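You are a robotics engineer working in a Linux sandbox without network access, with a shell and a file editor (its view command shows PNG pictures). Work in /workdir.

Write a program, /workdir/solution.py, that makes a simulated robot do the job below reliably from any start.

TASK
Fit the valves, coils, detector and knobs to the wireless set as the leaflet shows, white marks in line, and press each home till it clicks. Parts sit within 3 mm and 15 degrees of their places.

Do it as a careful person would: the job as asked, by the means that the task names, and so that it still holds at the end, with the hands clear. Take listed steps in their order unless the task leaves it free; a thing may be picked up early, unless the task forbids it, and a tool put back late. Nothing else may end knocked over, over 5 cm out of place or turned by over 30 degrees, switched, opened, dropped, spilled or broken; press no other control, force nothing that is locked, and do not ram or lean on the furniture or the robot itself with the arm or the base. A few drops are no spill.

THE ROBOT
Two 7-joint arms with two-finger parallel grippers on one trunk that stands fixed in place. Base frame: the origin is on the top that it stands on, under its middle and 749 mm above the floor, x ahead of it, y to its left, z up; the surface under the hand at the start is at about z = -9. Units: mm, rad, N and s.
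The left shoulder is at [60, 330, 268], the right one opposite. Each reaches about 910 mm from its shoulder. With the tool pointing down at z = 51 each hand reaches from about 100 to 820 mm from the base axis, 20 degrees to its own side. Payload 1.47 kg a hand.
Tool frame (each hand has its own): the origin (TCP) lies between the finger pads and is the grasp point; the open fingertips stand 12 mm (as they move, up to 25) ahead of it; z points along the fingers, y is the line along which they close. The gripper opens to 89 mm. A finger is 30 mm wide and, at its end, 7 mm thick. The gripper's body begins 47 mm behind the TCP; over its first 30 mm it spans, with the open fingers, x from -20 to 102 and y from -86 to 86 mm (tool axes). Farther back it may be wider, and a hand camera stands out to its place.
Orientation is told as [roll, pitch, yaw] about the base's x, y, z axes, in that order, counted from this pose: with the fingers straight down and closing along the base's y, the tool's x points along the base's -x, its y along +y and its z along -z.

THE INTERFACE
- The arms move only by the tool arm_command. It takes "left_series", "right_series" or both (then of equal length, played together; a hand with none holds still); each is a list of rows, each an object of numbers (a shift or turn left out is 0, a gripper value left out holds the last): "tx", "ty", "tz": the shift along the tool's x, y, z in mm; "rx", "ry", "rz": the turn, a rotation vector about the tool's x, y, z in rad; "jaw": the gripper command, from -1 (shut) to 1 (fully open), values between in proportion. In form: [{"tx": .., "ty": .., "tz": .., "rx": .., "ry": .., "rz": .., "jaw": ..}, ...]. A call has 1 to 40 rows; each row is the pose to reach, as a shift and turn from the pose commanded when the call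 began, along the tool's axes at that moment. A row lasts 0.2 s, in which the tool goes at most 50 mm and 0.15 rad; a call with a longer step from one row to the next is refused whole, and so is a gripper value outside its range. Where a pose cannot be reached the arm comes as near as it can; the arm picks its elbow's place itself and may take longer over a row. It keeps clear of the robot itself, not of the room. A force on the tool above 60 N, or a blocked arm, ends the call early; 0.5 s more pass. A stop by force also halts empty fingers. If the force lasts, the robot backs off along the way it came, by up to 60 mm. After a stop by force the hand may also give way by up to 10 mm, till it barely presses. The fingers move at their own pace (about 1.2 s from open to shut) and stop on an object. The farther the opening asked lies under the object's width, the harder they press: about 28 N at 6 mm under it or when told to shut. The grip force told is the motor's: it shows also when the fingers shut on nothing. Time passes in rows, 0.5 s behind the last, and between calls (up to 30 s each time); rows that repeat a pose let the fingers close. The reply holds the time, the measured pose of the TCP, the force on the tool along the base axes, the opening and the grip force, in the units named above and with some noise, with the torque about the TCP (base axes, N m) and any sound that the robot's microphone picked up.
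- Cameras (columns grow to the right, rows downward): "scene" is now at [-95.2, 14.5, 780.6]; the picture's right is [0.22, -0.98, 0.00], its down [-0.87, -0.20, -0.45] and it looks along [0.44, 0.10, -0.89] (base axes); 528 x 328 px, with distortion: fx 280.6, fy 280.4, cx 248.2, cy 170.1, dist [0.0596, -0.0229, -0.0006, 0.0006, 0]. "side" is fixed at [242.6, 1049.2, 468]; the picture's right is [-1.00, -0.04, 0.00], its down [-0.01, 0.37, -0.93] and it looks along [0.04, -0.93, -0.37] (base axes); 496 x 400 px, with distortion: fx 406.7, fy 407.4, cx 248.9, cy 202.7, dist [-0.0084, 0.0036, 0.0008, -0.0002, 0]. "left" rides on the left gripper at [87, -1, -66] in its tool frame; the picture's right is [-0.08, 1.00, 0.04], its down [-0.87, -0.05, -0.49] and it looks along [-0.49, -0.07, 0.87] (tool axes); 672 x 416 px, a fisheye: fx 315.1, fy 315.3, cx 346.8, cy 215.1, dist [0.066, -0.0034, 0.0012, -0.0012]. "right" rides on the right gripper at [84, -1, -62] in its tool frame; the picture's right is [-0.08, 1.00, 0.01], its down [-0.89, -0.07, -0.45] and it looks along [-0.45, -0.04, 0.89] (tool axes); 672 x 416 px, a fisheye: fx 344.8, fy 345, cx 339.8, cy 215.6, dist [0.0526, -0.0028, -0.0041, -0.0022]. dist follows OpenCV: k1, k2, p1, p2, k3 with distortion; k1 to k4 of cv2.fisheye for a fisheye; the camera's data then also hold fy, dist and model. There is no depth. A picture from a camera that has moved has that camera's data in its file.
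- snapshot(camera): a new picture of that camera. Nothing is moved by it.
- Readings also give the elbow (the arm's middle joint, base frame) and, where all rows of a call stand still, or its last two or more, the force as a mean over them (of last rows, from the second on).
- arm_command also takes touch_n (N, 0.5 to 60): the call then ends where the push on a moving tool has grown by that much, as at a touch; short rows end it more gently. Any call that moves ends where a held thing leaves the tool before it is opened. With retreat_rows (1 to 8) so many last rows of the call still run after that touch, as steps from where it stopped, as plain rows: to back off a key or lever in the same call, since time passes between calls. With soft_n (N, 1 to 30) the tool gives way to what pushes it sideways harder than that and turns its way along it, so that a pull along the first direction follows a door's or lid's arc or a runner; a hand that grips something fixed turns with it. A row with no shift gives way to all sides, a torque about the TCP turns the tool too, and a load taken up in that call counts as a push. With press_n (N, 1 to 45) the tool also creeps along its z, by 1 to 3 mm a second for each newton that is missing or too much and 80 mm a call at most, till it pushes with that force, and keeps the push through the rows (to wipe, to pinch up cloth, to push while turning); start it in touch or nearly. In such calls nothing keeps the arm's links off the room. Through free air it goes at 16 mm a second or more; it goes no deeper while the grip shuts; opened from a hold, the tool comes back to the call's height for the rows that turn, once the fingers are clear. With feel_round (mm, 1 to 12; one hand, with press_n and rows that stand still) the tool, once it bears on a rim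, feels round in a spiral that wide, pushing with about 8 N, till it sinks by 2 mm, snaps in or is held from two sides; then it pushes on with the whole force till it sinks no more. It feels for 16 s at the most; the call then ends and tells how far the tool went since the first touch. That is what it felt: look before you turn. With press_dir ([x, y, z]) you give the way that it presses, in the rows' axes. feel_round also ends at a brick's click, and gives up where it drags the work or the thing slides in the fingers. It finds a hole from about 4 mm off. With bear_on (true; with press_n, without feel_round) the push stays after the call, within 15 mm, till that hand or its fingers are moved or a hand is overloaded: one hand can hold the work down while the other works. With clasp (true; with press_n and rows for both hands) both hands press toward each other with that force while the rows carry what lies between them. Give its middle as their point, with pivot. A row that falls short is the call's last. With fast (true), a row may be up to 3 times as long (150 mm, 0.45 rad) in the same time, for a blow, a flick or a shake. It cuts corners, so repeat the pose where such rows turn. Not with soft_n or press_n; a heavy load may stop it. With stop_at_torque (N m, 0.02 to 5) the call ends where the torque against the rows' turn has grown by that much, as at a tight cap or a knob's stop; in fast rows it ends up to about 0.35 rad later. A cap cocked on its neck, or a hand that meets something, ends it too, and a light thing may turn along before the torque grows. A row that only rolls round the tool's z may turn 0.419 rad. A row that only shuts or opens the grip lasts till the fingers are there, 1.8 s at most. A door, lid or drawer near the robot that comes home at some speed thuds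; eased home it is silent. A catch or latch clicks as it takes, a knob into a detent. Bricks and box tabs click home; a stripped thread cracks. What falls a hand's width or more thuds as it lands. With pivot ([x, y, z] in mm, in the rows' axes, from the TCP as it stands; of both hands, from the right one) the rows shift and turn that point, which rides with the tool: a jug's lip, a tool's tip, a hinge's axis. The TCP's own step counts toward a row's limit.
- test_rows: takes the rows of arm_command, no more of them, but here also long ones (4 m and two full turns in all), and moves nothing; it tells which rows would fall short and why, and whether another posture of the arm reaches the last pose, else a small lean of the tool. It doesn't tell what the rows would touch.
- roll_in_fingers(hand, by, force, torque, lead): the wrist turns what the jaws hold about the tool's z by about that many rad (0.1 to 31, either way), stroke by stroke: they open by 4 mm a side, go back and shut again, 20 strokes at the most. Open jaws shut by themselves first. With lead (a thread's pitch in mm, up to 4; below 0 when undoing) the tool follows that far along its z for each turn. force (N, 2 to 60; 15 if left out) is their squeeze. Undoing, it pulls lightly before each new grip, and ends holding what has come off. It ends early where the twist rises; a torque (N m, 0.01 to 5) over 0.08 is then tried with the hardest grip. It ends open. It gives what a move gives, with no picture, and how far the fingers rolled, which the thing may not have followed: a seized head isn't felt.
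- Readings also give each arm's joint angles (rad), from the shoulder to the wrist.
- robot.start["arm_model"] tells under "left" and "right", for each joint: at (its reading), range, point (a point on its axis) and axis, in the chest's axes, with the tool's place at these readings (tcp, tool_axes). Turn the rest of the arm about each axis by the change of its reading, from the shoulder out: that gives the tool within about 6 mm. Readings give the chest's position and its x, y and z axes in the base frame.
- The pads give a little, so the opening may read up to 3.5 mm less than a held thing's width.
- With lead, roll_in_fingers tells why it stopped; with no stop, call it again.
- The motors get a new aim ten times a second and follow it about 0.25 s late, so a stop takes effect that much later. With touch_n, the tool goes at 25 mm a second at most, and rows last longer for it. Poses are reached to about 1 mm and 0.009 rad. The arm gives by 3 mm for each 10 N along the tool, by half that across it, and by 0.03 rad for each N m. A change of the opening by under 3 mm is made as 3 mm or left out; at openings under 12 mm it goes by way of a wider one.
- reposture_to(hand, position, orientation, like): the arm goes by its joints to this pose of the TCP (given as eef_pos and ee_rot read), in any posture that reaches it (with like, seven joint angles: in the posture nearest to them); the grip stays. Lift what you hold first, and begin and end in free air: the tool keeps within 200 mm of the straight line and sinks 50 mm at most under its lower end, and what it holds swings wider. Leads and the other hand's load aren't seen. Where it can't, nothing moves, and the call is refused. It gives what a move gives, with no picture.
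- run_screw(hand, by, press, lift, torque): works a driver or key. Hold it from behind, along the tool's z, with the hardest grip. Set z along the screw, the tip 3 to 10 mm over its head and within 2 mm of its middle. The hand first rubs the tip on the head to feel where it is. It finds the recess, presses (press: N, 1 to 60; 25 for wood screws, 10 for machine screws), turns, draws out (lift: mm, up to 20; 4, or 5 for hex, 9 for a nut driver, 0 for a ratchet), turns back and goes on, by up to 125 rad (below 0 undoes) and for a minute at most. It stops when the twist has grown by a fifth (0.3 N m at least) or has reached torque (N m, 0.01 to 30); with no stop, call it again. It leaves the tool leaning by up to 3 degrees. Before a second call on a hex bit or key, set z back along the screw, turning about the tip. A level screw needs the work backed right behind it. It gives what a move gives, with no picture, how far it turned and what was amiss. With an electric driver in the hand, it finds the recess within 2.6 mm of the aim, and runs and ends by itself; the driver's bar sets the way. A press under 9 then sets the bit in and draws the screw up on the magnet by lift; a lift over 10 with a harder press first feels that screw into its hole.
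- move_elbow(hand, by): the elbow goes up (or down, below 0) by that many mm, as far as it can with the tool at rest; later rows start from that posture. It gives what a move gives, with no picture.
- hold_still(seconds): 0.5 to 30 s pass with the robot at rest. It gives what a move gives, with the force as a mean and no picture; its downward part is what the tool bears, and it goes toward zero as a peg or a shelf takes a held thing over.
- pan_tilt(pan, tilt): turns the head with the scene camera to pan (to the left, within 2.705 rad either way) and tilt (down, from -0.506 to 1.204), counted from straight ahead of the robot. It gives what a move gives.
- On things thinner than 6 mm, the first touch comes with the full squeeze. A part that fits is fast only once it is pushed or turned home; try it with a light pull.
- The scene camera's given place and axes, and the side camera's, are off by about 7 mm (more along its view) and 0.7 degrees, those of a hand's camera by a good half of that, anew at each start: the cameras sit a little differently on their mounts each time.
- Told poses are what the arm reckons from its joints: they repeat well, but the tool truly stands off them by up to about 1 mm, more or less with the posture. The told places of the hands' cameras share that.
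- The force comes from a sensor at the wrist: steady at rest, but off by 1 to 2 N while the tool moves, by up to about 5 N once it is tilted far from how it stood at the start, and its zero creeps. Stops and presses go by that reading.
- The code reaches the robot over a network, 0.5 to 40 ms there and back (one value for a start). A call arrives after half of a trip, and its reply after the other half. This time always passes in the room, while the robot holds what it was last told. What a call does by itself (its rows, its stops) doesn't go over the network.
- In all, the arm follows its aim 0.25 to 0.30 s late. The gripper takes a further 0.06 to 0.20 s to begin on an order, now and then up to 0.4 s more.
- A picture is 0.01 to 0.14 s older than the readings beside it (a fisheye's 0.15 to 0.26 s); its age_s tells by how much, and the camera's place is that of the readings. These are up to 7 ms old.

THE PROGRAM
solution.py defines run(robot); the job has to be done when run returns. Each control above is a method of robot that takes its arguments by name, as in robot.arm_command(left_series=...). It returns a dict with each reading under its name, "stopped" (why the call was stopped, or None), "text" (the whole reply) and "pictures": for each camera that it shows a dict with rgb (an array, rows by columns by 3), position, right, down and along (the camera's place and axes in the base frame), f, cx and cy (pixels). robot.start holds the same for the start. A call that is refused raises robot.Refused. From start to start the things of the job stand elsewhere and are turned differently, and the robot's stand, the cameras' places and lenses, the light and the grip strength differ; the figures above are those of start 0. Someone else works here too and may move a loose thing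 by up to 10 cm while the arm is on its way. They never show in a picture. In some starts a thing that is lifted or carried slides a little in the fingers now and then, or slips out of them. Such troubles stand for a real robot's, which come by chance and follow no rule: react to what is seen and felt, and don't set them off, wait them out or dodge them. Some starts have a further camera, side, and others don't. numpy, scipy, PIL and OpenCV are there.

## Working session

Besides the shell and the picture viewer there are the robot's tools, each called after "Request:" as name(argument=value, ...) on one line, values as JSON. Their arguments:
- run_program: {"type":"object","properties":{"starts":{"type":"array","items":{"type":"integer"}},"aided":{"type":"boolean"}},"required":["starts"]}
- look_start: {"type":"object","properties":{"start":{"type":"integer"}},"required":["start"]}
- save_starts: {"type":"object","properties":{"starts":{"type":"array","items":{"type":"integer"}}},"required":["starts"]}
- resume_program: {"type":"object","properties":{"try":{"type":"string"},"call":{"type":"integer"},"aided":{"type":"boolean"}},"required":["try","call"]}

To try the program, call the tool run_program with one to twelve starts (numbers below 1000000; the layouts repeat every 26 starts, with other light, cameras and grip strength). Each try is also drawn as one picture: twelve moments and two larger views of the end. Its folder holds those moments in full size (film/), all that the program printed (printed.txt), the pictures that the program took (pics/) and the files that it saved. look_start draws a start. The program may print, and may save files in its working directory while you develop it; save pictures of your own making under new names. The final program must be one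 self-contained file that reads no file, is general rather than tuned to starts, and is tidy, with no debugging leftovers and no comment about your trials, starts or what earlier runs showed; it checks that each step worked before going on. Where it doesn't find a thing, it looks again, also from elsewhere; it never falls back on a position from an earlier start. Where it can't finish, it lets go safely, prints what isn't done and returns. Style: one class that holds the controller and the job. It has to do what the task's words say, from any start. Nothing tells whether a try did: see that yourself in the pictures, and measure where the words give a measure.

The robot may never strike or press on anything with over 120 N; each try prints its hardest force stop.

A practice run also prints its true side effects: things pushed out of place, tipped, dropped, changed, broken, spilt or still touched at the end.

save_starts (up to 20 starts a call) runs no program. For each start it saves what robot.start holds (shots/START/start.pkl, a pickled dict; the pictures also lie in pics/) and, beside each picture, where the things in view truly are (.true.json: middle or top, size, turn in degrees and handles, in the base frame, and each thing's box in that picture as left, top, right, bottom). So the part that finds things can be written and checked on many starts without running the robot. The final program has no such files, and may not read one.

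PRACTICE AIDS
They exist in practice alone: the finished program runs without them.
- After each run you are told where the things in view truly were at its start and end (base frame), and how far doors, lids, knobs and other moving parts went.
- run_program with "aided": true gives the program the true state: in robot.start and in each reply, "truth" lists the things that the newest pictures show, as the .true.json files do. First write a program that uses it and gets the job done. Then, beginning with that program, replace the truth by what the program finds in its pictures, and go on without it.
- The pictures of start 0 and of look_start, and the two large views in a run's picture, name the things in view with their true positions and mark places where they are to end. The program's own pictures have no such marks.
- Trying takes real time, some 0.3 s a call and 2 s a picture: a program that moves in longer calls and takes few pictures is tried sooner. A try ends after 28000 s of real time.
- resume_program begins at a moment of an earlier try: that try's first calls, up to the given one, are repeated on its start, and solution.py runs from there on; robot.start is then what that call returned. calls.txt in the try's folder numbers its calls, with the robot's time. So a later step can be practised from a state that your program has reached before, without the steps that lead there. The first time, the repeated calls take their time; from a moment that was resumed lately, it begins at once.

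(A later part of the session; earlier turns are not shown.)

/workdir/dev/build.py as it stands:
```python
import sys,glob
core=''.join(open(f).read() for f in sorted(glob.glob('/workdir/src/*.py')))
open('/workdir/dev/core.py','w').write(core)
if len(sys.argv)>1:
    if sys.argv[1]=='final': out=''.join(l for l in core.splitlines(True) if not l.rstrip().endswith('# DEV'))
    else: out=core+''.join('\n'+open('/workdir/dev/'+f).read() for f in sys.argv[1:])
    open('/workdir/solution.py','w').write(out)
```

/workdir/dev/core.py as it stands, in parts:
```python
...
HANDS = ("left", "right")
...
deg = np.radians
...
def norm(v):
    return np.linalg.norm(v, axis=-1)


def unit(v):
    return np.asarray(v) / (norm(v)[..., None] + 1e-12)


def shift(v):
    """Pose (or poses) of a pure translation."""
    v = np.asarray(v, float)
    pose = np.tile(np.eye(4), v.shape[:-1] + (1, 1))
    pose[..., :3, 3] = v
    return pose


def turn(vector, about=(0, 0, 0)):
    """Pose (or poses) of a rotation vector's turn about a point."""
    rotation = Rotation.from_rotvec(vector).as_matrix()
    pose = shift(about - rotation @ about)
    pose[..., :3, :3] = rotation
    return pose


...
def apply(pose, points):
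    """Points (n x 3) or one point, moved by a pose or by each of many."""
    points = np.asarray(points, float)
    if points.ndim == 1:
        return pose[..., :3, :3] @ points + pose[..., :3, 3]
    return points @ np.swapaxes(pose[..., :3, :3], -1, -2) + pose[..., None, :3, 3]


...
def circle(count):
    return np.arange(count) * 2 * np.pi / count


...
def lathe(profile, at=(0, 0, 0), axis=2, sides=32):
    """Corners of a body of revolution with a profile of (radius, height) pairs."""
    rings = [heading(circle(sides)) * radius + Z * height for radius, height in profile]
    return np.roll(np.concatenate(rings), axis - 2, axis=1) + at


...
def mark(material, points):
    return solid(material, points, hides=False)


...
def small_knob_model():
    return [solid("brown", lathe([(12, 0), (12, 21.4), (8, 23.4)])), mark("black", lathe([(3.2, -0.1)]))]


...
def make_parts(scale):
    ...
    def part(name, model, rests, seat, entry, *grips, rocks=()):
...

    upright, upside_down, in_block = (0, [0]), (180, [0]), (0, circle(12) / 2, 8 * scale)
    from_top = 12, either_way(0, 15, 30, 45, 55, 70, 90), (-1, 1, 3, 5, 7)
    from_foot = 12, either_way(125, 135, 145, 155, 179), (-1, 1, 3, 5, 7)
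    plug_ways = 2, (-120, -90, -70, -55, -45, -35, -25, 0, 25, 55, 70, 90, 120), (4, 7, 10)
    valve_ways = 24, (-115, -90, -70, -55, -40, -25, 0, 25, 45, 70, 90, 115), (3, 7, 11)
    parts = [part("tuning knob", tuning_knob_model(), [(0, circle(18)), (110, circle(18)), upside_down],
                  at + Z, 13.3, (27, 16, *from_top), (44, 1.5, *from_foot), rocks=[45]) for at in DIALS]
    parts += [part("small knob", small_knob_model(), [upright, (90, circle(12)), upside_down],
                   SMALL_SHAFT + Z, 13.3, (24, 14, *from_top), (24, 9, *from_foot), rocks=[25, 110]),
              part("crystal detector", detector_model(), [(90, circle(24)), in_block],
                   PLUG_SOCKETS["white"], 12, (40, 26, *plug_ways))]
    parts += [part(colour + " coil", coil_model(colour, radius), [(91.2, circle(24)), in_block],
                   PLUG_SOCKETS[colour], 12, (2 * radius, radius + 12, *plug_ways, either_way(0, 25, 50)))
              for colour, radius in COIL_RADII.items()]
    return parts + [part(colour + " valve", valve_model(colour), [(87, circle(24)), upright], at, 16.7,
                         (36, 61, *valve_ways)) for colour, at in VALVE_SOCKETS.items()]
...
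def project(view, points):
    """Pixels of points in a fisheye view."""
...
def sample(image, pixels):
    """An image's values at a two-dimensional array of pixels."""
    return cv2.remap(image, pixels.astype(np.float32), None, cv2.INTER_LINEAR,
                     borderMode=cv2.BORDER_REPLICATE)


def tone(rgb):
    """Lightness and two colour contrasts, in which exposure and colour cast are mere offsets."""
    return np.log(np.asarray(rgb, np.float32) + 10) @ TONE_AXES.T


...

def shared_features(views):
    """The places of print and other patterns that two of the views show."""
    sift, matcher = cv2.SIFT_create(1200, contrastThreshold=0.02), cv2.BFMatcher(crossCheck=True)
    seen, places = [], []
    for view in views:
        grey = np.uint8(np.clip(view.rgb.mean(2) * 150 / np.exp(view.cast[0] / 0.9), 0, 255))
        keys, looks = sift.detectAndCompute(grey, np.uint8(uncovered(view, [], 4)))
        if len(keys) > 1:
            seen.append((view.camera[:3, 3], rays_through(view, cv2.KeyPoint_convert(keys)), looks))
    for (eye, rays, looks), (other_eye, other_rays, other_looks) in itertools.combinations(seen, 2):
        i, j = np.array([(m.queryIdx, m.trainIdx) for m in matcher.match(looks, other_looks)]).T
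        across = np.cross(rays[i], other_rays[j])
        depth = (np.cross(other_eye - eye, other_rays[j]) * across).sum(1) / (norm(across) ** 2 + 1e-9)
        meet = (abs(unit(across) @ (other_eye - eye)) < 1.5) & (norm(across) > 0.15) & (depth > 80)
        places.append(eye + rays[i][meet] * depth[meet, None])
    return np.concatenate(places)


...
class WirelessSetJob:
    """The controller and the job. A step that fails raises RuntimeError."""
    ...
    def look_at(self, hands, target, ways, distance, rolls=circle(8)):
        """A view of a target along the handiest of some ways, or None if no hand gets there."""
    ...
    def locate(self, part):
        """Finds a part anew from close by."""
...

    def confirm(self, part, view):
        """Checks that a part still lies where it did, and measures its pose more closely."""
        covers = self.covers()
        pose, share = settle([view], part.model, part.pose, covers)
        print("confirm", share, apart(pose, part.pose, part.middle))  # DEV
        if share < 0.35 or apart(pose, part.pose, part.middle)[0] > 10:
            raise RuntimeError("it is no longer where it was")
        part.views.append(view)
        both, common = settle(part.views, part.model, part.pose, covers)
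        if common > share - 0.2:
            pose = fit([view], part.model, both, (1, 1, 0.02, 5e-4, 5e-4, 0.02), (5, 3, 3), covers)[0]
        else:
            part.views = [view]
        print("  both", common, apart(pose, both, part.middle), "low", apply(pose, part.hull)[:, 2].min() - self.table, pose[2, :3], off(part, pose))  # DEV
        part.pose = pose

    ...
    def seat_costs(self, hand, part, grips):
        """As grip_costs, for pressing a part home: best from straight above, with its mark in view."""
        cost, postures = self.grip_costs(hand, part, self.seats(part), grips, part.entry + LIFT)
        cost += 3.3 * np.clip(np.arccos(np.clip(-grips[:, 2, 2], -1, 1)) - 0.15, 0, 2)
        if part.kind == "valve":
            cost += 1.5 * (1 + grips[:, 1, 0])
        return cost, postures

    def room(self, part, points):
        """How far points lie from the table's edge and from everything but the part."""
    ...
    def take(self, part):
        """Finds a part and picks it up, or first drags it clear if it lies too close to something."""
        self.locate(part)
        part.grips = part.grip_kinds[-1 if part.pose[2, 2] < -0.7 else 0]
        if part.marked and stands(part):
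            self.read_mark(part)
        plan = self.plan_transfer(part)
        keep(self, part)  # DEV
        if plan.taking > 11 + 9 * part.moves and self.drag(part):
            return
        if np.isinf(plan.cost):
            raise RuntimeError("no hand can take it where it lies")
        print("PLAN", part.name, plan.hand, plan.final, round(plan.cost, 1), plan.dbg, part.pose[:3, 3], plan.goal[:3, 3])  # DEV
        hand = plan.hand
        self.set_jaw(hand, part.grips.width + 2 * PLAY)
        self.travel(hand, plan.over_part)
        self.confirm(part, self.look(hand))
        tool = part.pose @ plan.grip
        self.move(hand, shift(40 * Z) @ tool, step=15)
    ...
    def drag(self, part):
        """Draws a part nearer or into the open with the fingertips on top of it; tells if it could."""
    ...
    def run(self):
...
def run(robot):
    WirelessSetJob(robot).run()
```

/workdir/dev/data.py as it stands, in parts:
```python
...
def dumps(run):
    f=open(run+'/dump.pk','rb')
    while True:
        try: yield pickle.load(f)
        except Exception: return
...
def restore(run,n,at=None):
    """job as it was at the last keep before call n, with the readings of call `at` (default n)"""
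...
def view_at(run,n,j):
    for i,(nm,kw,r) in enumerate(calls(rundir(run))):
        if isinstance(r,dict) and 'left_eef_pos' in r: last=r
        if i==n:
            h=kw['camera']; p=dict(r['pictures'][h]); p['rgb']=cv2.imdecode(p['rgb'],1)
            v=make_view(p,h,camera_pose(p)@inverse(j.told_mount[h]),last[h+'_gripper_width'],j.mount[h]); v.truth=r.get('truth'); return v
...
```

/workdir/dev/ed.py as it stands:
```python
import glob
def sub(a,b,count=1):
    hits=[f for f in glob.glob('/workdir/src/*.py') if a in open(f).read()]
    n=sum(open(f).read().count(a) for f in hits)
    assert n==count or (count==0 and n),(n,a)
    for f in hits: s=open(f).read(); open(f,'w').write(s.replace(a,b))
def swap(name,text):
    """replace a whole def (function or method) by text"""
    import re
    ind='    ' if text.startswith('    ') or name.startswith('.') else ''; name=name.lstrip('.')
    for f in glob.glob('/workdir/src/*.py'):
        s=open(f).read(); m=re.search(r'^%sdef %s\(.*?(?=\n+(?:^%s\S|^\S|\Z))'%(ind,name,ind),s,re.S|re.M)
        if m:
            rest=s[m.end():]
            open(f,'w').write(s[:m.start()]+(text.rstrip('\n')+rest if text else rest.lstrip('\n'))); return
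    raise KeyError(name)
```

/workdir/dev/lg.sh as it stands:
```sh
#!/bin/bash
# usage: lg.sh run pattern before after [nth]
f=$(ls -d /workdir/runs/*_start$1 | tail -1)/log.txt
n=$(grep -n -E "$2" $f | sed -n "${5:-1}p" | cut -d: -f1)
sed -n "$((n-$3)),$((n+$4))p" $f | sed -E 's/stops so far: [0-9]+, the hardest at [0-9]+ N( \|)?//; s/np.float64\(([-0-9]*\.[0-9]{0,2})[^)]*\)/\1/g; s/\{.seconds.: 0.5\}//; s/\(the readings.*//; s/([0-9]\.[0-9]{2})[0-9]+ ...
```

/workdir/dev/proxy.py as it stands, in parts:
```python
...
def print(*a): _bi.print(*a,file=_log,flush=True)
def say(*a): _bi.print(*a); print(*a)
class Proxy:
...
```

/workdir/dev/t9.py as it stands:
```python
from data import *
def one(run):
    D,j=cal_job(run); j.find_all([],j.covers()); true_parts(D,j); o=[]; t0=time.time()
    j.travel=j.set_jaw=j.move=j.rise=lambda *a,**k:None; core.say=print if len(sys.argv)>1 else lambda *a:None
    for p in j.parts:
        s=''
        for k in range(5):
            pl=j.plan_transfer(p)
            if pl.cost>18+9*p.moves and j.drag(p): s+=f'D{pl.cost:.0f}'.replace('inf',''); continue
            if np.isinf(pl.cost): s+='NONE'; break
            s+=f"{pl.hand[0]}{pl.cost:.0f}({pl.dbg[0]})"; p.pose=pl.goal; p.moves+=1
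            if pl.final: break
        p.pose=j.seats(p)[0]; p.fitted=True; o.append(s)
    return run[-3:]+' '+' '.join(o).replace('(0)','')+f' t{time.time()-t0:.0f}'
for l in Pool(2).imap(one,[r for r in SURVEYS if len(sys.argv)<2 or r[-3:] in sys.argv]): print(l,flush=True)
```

View /workdir/v/a.png

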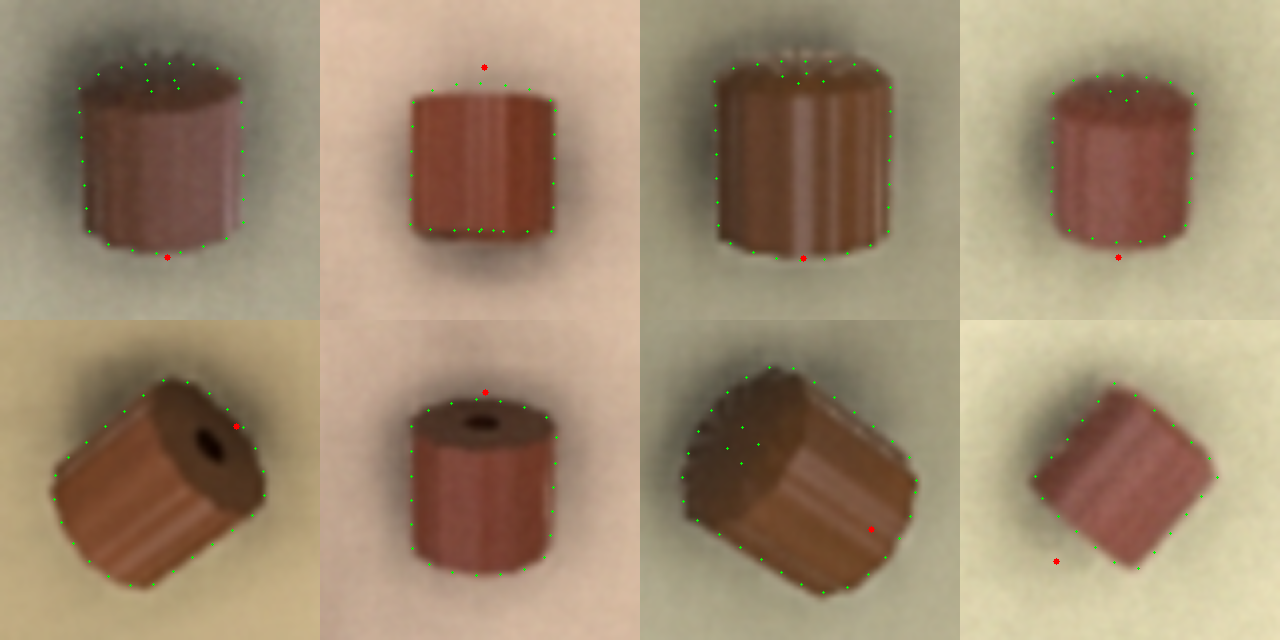

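```bash
cd /workdir/dev; cat > tmp.py <<'E'
from ed import *
sub(""", mark("black", lathe([(3.2, -0.1)]))]""","]")
sub("[upright, (90, circle(12)), upside_down]","[upright, (90, circle(6) / 2)]")
sub('''def shared_features(views):''','''def shows_hole(view, pose):
    """Whether the foot of a knob in this pose has a dark hole in its middle."""
    rings = apply(pose, lathe([(1.5, 0), (7, 0)])).reshape(2, -1, 3)
    middle, rim = tone(sample(view.rgb, project(view, rings)))[..., 0]
    print("hole", np.percentile(rim, 30) - middle.min())  # DEV
    return np.percentile(rim, 30) - middle.min() > 0.25


def shared_features(views):''')
sub('''    def confirm(self, part, view):''','''    def find_foot(self, part):
        """Tells the two ends of the small knob apart by the hole in its foot."""
        ends = [part.pose, part.pose @ turn(np.pi * X, part.middle)]
        for _ in range(2):
            for view, (pose, other) in itertools.product(part.views, (ends, ends[::-1])):
                if unit((pose - view.camera)[:3, 3]) @ pose[:3, 2] > 0.45:
                    part.pose = pose if shows_hole(view, pose) else other
                    return
            ways = np.outer((-1, -0.7, 0.7, 1), part.pose[:3, 2]) - Z
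            part.views += filter(None, [self.look_at(HANDS, apply(part.pose, part.middle), ways, 190)])

    def confirm(self, part, view):''')
sub('''        self.locate(part)
''','''        self.locate(part)
        if part.name == "small knob":
            self.find_foot(part)
''')
E
python3 tmp.py; python3 build.py; cat > tmp.py <<'E'
from tspot import *
def one(run):
    o=[]; core.print=lambda *a:o.append(round(float(a[1]),2)); name=run.split('/')[-1]
    snaps=[int(m[1]) for l in open(run+'/log.txt') for m in [re.match(r'  #(\d+) spot/look_at/look snap',l)] if m]
    for k in [d for d in dumps(run) if d[0]=='keep' and d[2]==2][:4]:
        j,p=restore(name,k[1]); o.append('|side' if abs(p.pose[2,2])<.5 else '|')
        for n in [n for n in snaps if n<=k[1]][-2:]:
            v=view_at(name,n,j)
            for P in p.pose,p.pose@turn(np.pi*X,p.middle):
                if unit((P-v.camera)[:3,3])@P[:3,2]>0.35: shows_hole(v,P)
    return name[-3:]+' '+' '.join(map(str,o))
print('\n'.join(Pool(2).map(one,sorted(glob.glob('/workdir/runs/017_*')+glob.glob('/workdir/runs/020_*')))))
E
OMP_NUM_THREADS=1 python3 tmp.py; W=170 ./lg.sh 208 "thud" 3 3
```

```text
182 | -0.02 -0.02
183 | -0.07 0.03
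185 | 0.01 -0.08
186 | 0.01 -0.05
188 | 0.01 -0.05
190 | 0.02 -0.12
192 | 0.02 -0.03
193 | -0.01 -0.04
195 | -0.04 0.0
199 | -0.07 -0.08
200 | -0.04 -0.01
201 | -0.15 0.0 | -0.01 0.01 | -0.14 0.01 | -0.11 0.03
208 | -0.11 0.01 |side 0.97 | -0.08 -0.06
209 | 0.02 0.0 |side | -0.03 -0.04
210 | -0.04 -0.06 | -0.08 -0.02 | -0.02 0.01 | -0.08 -0.03
213 | -0.08 -0.08 |side -0.0 | -0.07 -0.08
220 | -0.06 -0.01 |side | -0.01 0.03
grip [-0.16  0.36 -0.19] [ 0.  0. -0.] OFF [-0.65 -0.03  0.52] yaw 1.4 tilt 0
GOAL tuning knob True 0.2 [273.32  66.14  60.2 ]
  #209 rise/move/follow l t335.1 p[584.7, 361.4, 200.3] F[-0.6, -0.5, 0.1] w28.1 g22.1  
  #210 travel/<genexpr>/swing l t338.4 p[274.3, 65.7, 203.7] F[0.3, -0.2, 0.5] w25.3 g1.4  heard: thud
  #211 travel/move/follow l t338.9 p[273.9, 65.7, 198.2] F[0.0, 0.1, 0.3] w18.4 g0.0  stopped in row 1 (left hand): the held thing left the tool; the commanded pose is no
TROUBLE tuning knob the left arm finds no way to its goal
  #212 back_off/let_go/set_jaw l t340.3 p[273.8, 65.7, 198.4] F[0.1, 0.3, 0.1] w36.3 g0.0  
```

```bash
cd /workdir/dev; cat tdrop.py; OMP_NUM_THREADS=1 timeout 560 python3 tdrop.py 2>&1 | cut -c1-170 | tail -70
```

```text
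from data import *
def cases(run):
    r=run.split('/')[-1]; f=f'/tmp/drop_{r}.pk'
    if not os.path.exists(f):
        J=survey_job(r); J.find_all([],J.covers()); out=[]
        for d in dumps(run):
            if d[0]=='drop' and d[5] and len(d[4])>1:
                _,n,k,was,ns,t=d; V=[view_at(r,m,J) for m in ns]
                for v in V:
                    px=project(v,J.plan.points[::3,::3]); bare=(J.plan.seen&(norm(J.plan.tones)<0.1))[::3,::3]&in_frame(v,px)&(sample(uncovered(v,J.furniture,3),px)>0.9)
                    if bare.any(): v.cast=np.median(tone(sample(v.rgb,px))[bare],0)
                out.append((r,n,k,was,V,t))
        pickle.dump(out,open(f,'wb'))
    return pickle.load(open(f,'rb'))
def one(run):
    o=[]
    for r,n,k,was,V,t in cases(run):
        if len(sys.argv)>1 and str(k) not in sys.argv[1]: continue
        j,p=restore(r,n); j.furniture=[f for f in j.furniture if f.name!='fallen']; near=np.r_[was[:2,3],j.deck[2,3]]
        if norm(near[:2]-t['centre'][:2])>140: continue
        t0=time.process_time()
        for floor in j.floors(): j.sightings(p,[floor_plan(V[:1],near-170,near+170,floor,2.5,j.covers())],V[:2])
        R=sorted(getattr(p,'dbg2',[]),key=lambda x:-x[0]*x[1]); dist=lambda P:norm(apply(P,p.middle)-t['centre']); tilt=lambda P:np.degrees(np.arccos(P[2,2].clip(-1,1)))
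        g=[x for x in R if dist(x[2])<8][:2]; b=[x for x in R if dist(x[2])>=8][:2]
        f=lambda L:' '.join(f'[{s:.2f}*{h:.2f} d{dist(P):.0f} t{tilt(P):.0f}]' for s,h,P in L)
        o.append((k,f"{r[-3:]}/{k} t{t['tilt']} {'D' if t['centre'][2]>55 else 'T'} G {f(g)} B {f(b)} {time.process_time()-t0:.0f}s"))
    return o
if __name__=='__main__':
    for k,l in sorted(sum(Pool(2).map(one,sorted(glob.glob('/workdir/runs/016_*'))),[])): print(l)
157/0 t21 D G  B [0.39*0.27 d135 t114] [0.50*0.20 d46 t0] 3s
158/0 t0 D G [0.45*0.57 d1 t0] B [0.22*0.71 d166 t0] [0.45*0.30 d137 t90] 5s
161/0 t0 D G  B [0.50*0.85 d201 t0] [0.49*0.59 d189 t174] 6s
165/0 t0 D G [0.55*0.47 d1 t0] B [0.49*0.45 d137 t160] [0.56*0.39 d137 t110] 6s
170/0 t0 D G  B [0.49*0.43 d183 t128] [0.40*0.46 d187 t17] 5s
171/0 t0 D G  B [0.60*0.50 d167 t151] [0.53*0.45 d132 t165] 6s
176/0 t23 D G [0.51*0.36 d6 t15] B [0.28*0.28 d125 t161] [0.49*0.16 d188 t0] 4s
178/0 t110 D G  B [0.43*0.37 d144 t128] [0.52*0.30 d108 t110] 5s
157/1 t0 D G  B [0.52*0.50 d139 t130] [0.43*0.32 d160 t22] 5s
161/1 t24 D G  B [0.46*0.36 d199 t0] [0.47*0.25 d195 t180] 7s
165/1 t22 D G  B [0.50*0.52 d147 t180] [0.53*0.47 d175 t110] 6s
170/1 t21 D G  B [0.54*0.44 d105 t110] [0.46*0.49 d104 t157] 6s
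171/1 t0 D G [0.45*0.51 d2 t0] B [0.61*0.40 d139 t110] [0.52*0.45 d205 t179] 6s
176/1 t110 T G [0.63*0.50 d2 t114] B [0.58*0.48 d9 t180] [0.60*0.40 d9 t32] 6s
178/1 t0 D G [0.56*0.31 d3 t0] [0.43*0.12 d8 t110] B [0.49*0.37 d150 t110] [0.42*0.43 d155 t152] 6s
157/2 t90 D G [0.87*0.83 d1 t90] [0.83*0.62 d2 t0] B [0.50*0.60 d122 t1] [0.56*0.43 d161 t17] 3s
161/2 t0 D G [0.90*0.73 d3 t0] [0.88*0.47 d3 t90] B [0.54*0.57 d210 t24] [0.54*0.50 d217 t90] 3s
165/2 t87 D G [0.86*0.76 d1 t90] [0.85*0.68 d1 t0] B [0.53*0.47 d109 t0] [0.52*0.42 d107 t90] 3s
170/2 t90 D G [0.85*0.81 d1 t90] [0.83*0.54 d1 t0] B [0.59*0.44 d66 t0] [0.33*0.45 d177 t90] 3s
176/2 t0 D G [0.86*0.81 d1 t0] [0.85*0.52 d2 t90] B [0.49*0.36 d149 t0] [0.54*0.24 d181 t0] 3s
178/2 t0 D G [0.91*0.81 d0 t0] [0.91*0.61 d6 t101] B [0.50*0.41 d143 t23] [0.50*0.40 d144 t105] 3s
158/3 t90 D G [0.74*0.55 d3 t90] B [0.53*0.49 d153 t90] [0.75*0.34 d24 t0] 5s
161/3 t90 D G [0.82*0.56 d2 t90] B [0.74*0.35 d26 t0] [0.60*0.34 d128 t4] 3s
165/3 t105 D G  B [0.53*0.37 d141 t90] [0.61*0.27 d71 t15] 5s
171/3 t90 T G [0.78*0.76 d0 t90] B [0.73*0.30 d218 t90] [0.76*0.23 d226 t0] 6s
176/3 t90 D G [0.77*0.61 d0 t90] B [0.83*0.33 d33 t18] [0.67*0.23 d184 t0] 4s
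178/3 t86 D G  B [0.53*0.25 d50 t5] [0.61*0.18 d143 t72] 5s
157/4 t124 T G [0.63*0.73 d3 t116] B [0.72*0.40 d131 t5] [0.71*0.28 d20 t0] 6s
158/4 t85 D G  B [0.64*0.51 d13 t84] [0.84*0.34 d38 t0] 4s
176/4 t89 T G [0.54*0.79 d1 t88] B [0.76*0.31 d131 t15] [0.69*0.34 d38 t21] 5s
157/5 t91 T G [0.91*0.84 d1 t91] B [0.78*0.18 d45 t0] [0.78*0.18 d134 t0] 4s
158/5 t0 D G [0.86*0.75 d5 t19] B [0.76*0.43 d18 t15] [0.59*0.19 d140 t0] 6s
170/5 t91 D G  B [0.88*0.55 d18 t91] [0.77*0.14 d31 t0] 6s
171/5 t91 T G [0.89*0.96 d1 t91] B [0.79*0.41 d165 t20] [0.63*0.26 d53 t0] 7s
176/5 t85 D G  B [0.81*0.46 d12 t88] [0.76*0.28 d53 t0] 7s
178/5 t91 T G [0.88*0.91 d1 t91] B [0.76*0.21 d45 t0] [0.71*0.22 d174 t0] 6s
157/6 t87 D G [0.80*0.66 d1 t87] B [0.77*0.49 d37 t7] [0.73*0.40 d52 t87] 5s
158/6 t7 D G  B [0.59*0.48 d173 t13] [0.67*0.35 d63 t0] 5s
171/6 t0 D G  B [0.56*0.45 d114 t19] [0.74*0.29 d73 t0] 5s
176/6 t81 D G [0.88*0.61 d1 t79] B [0.82*0.53 d52 t99] [0.84*0.31 d44 t87] 4s
178/6 t90 D G [0.88*0.66 d2 t93] B [0.61*0.50 d197 t0] [0.82*0.34 d32 t0] 5s
157/7 t87 T G [0.83*0.79 d1 t87] B [0.79*0.46 d55 t87] [0.78*0.35 d36 t87] 4s
158/7 t87 D G [0.89*0.83 d1 t87] B [0.87*0.62 d42 t10] [0.64*0.69 d126 t8] 3s
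165/7 t87 D G [0.90*0.75 d1 t87] B [0.91*0.58 d36 t10] [0.87*0.49 d36 t75] 5s
170/7 t87 D G [0.90*0.73 d1 t87] B [0.92*0.45 d47 t1] [0.67*0.54 d92 t10] 3s
178/7 t87 D G [0.95*0.64 d1 t87] B [0.83*0.43 d55 t87] [0.94*0.30 d37 t0] 4s
157/8 t89 D G [0.84*0.74 d1 t90] B [0.76*0.52 d36 t8] [0.44*0.67 d55 t87] 3s
158/8 t87 T G [0.49*0.61 d6 t86] B [0.76*0.67 d50 t87] [0.83*0.53 d39 t19] 4s
165/8 t87 T G [0.90*0.79 d1 t87] B [0.81*0.48 d37 t76] [0.91*0.40 d35 t0] 3s
176/8 t89 D G [0.84*0.70 d1 t89] B [0.76*0.40 d36 t15] [0.69*0.21 d43 t87] 2s
178/8 t87 T G [0.94*0.77 d0 t87] B [0.88*0.56 d57 t87] [0.92*0.50 d51 t15] 4s
165/9 t87 T G [0.87*0.77 d1 t87] B [0.76*0.73 d33 t108] [0.81*0.59 d49 t87] 4s
170/9 t16 D G  B [0.73*0.33 d21 t14] [0.61*0.26 d51 t87] 2s
171/9 t87 T G [0.92*0.85 d1 t87] B [0.94*0.51 d35 t16] [0.92*0.49 d53 t87] 5s
178/9 t87 T G [0.92*0.50 d5 t87] B [0.95*0.63 d51 t5] [0.91*0.43 d41 t96] 5s
```

```bash
cd /workdir/dev; cat > tmp.py <<'E'
from ed import *
sub("""        if plan.taking > 11 + 9 * part.moves and self.drag(part):
            return
""","""        if plan.taking > 11 + 9 * part.moves:
            part.missed_at.append(apply(part.pose, part.middle))
            if self.drag(part):
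                return
""")
E
python3 tmp.py; cat > x_run.py <<'E'
def verdict(j):
    _P.snapshot(camera='scene'); T=_P.last_truth
    S=[t for t in T if t['name']=='wireless set']
    if not S: return
    s=S[0]['size'][0]/350; D=shift([*S[0]['centre'][:2],S[0]['foot_top_z'][0]+66.5*s])@turn(deg(S[0]['yaw'])*Z); o=[]; ok=True
    for p in j.parts:
        m=apply(D@p.seat,p.middle); t=min([t for t in T if t['name']==p.name],key=lambda t:norm(m-t['centre']),default=None)
        if not t: o.append('?'); continue
        a=(t['yaw']-S[0]['yaw']+180)%360-180; d=norm(m-t['centre']); ok&=d<4 and (abs(a)<13 or not p.marked)
        o.append(f'{d:.0f}'+(f'/{a:.0f}' if p.marked else ''))
    say('VERDICT','OK' if ok else 'FAIL',*o)
def run(robot):
    global _P
    _P=Proxy(robot); j=WirelessSetJob(_P)
    try: j.run(); verdict(j)
    except Exception: say(_tb.format_exc()[-900:])
    say('real',round(_tm.time()-_P.t0),'cpu',round(_tm.process_time()))
E
python3 build.py proxy.py x_run.py; OMP_NUM_THREADS=1 timeout 570 python3 t9.py
```

```text
104 l1(15) l0 l5(45) l6(90)l2(25) l8(45) l7(59) r6(25)l0 r9(90)r0 l10(90)l0 r7(90)r0 t16
105 l2(30) l0 l2(30) l4(25) l3(25) l10(90)l4(35) l5(40)r0 r6(55)r0 r5(70)r0 l10(70)l0 t15
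106 l2(30) l0 l4(15) l3(25) l4(35) l11(70)l3(35) r7(70)r0 r4(40)l0 r9(90)r0 l5(40)r0 t16
108 l1 l0 l0 l9(120)r3(25) l9(120)l3(25) l4(25) r9(90)l0 r4(55)l0 l5(70)l0 r9(90)l0 t19
109 l0 l0 l3(45) r3(35) l5(55) l3(35) r7(40)r0 l5(55)r0 r5(55)r0 r5(55)r1 t16
110 l0 r0 r0 r8(90)l3(25) Dr5(70) l6(35) l7(55)l1 r5(55)l0 r4(55)r0 r5(55)r0 t18
111 l0 l0 l0 l13(90)l3(25) l5(45) l3(25) r12(115)l7(40)r0 r12(115)r7(25)r0 r4(55)r0 l7(70)l0 t21
112 l0 l0 l0 l7(90)l3(25) l3(25) l3(25) r6(45)r0 Dr7(70)r1 l9(70)l1(25) l1(25) t14
113 l2(30) l0 l0 Dl3(25) l5(55) l4(25) r6(70)r0 r8(70)r0 r4(40)r0 l5(40)r0 t16
114 r3(30) r0 r1(15) r6(90) r5(55) r7(90)r3(25) r11(115)r6(55)r0 l5(55)r0 Dl7(70)r0 Dr5(55)r0 t24
115 r0 r1 l2(30) Dr3(25) r5(70) r8(90)l3(25) l3(40)r0 l4(40)r0 r4(40)l0 r11(115)l6(25)l0 t21
116 l2(30) l1(15) l4(45) Dl3(35) r9(35) l4(55) r4(25)r0 r4(40)r0 r9(90)r0 r13(115)l8(40)l0 t17
117 l0 l0 r0 Dl3(25) l3(25) l3(25) r15(115)r12(55)r0 r5(55)r0 r12(90)r0 D18r9(90)r0 t22
118 l2(30) l0 r1(15) Dl2(25) l5(55) l4(45) r6(70)r0 l10(90)l0 l5(55)l0 r6(40)r0 t16
119 r2(15) l4(30) l0 l8(90)l3(25) l3(25) l3(35) l10(90)l0 r7(45)r0 r6(55)r0 r5(40)r0 t16
120 l1(15) l0 l2(30) l8(90)l3(25) l11(42) l4(45) r9(90)r0 Dl14(90)l8(40)l0 r12(90)l8(40)r0 r4(25)r0 t22
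121 r3(30) r0 l0 r12(120)l3(25) r9(120)l3(25) DDl12(120)l3(25) r5(25)r0 r5(55)r0 r4(55)r1 r8(70)r0 t19
122 l0 l0 l0 r9(120)l2(25) r5(55) l3(25) r15(70)r0 r5(40)r0 r12(90)r0 l7(55)l0 t18
123 l0 l1(15) l11(70) Dl4(35) r9(90)r3(25) l4(55) r5(40)r0 r4(40)r0 l4(40)l0 r5(25)l1 t19
124 l2(30) l0 l0 r8(90)r3(25) l6(35) l4(45) r4(40)r0 r6(55)l0 r10(70)r0 l5(45)r0 t18
125 l4 l1(15) r0(15) l3(25) Dl17(90)l3(25) l2(25) l4(55)r0 r5(25)r0 r6(55)l0 r5(40)l0 t18
126 l1(15) r1(15) l0 l3(25) l9(90)l4(45) r4(45) r7(70)r0 r5(55)r0 r5(55)l0 Dr7(40)r0 t17
127 l0 l0 r2(30) l13(90)l3(25) r5(55) Dl6(70) l9(90)l0 r4(40)l0 r7(55)r0 r5(40)l0 t17
129 l0 l0 r1(15) Dl3(25) r8(90)r3(25) l3(35) r4(40)r0 r12(115)r8(25)r0 r7(55)r0 r13(115)l8(40)l1 t19
```

```bash
cd /workdir/dev; cat > tmp.py <<'E'
from ed import *
sub("""            cost += 1.5 * (1 + grips[:, 1, 0])
""","""            cost += 1.5 * (1 + grips[:, 1, 0])
        if part.kind == "knob":
            cost += 4 * (grips[:, 2, 2] > -0.5)
""")
E
python3 tmp.py; python3 build.py proxy.py x_run.py
```

```text
(no output)
```

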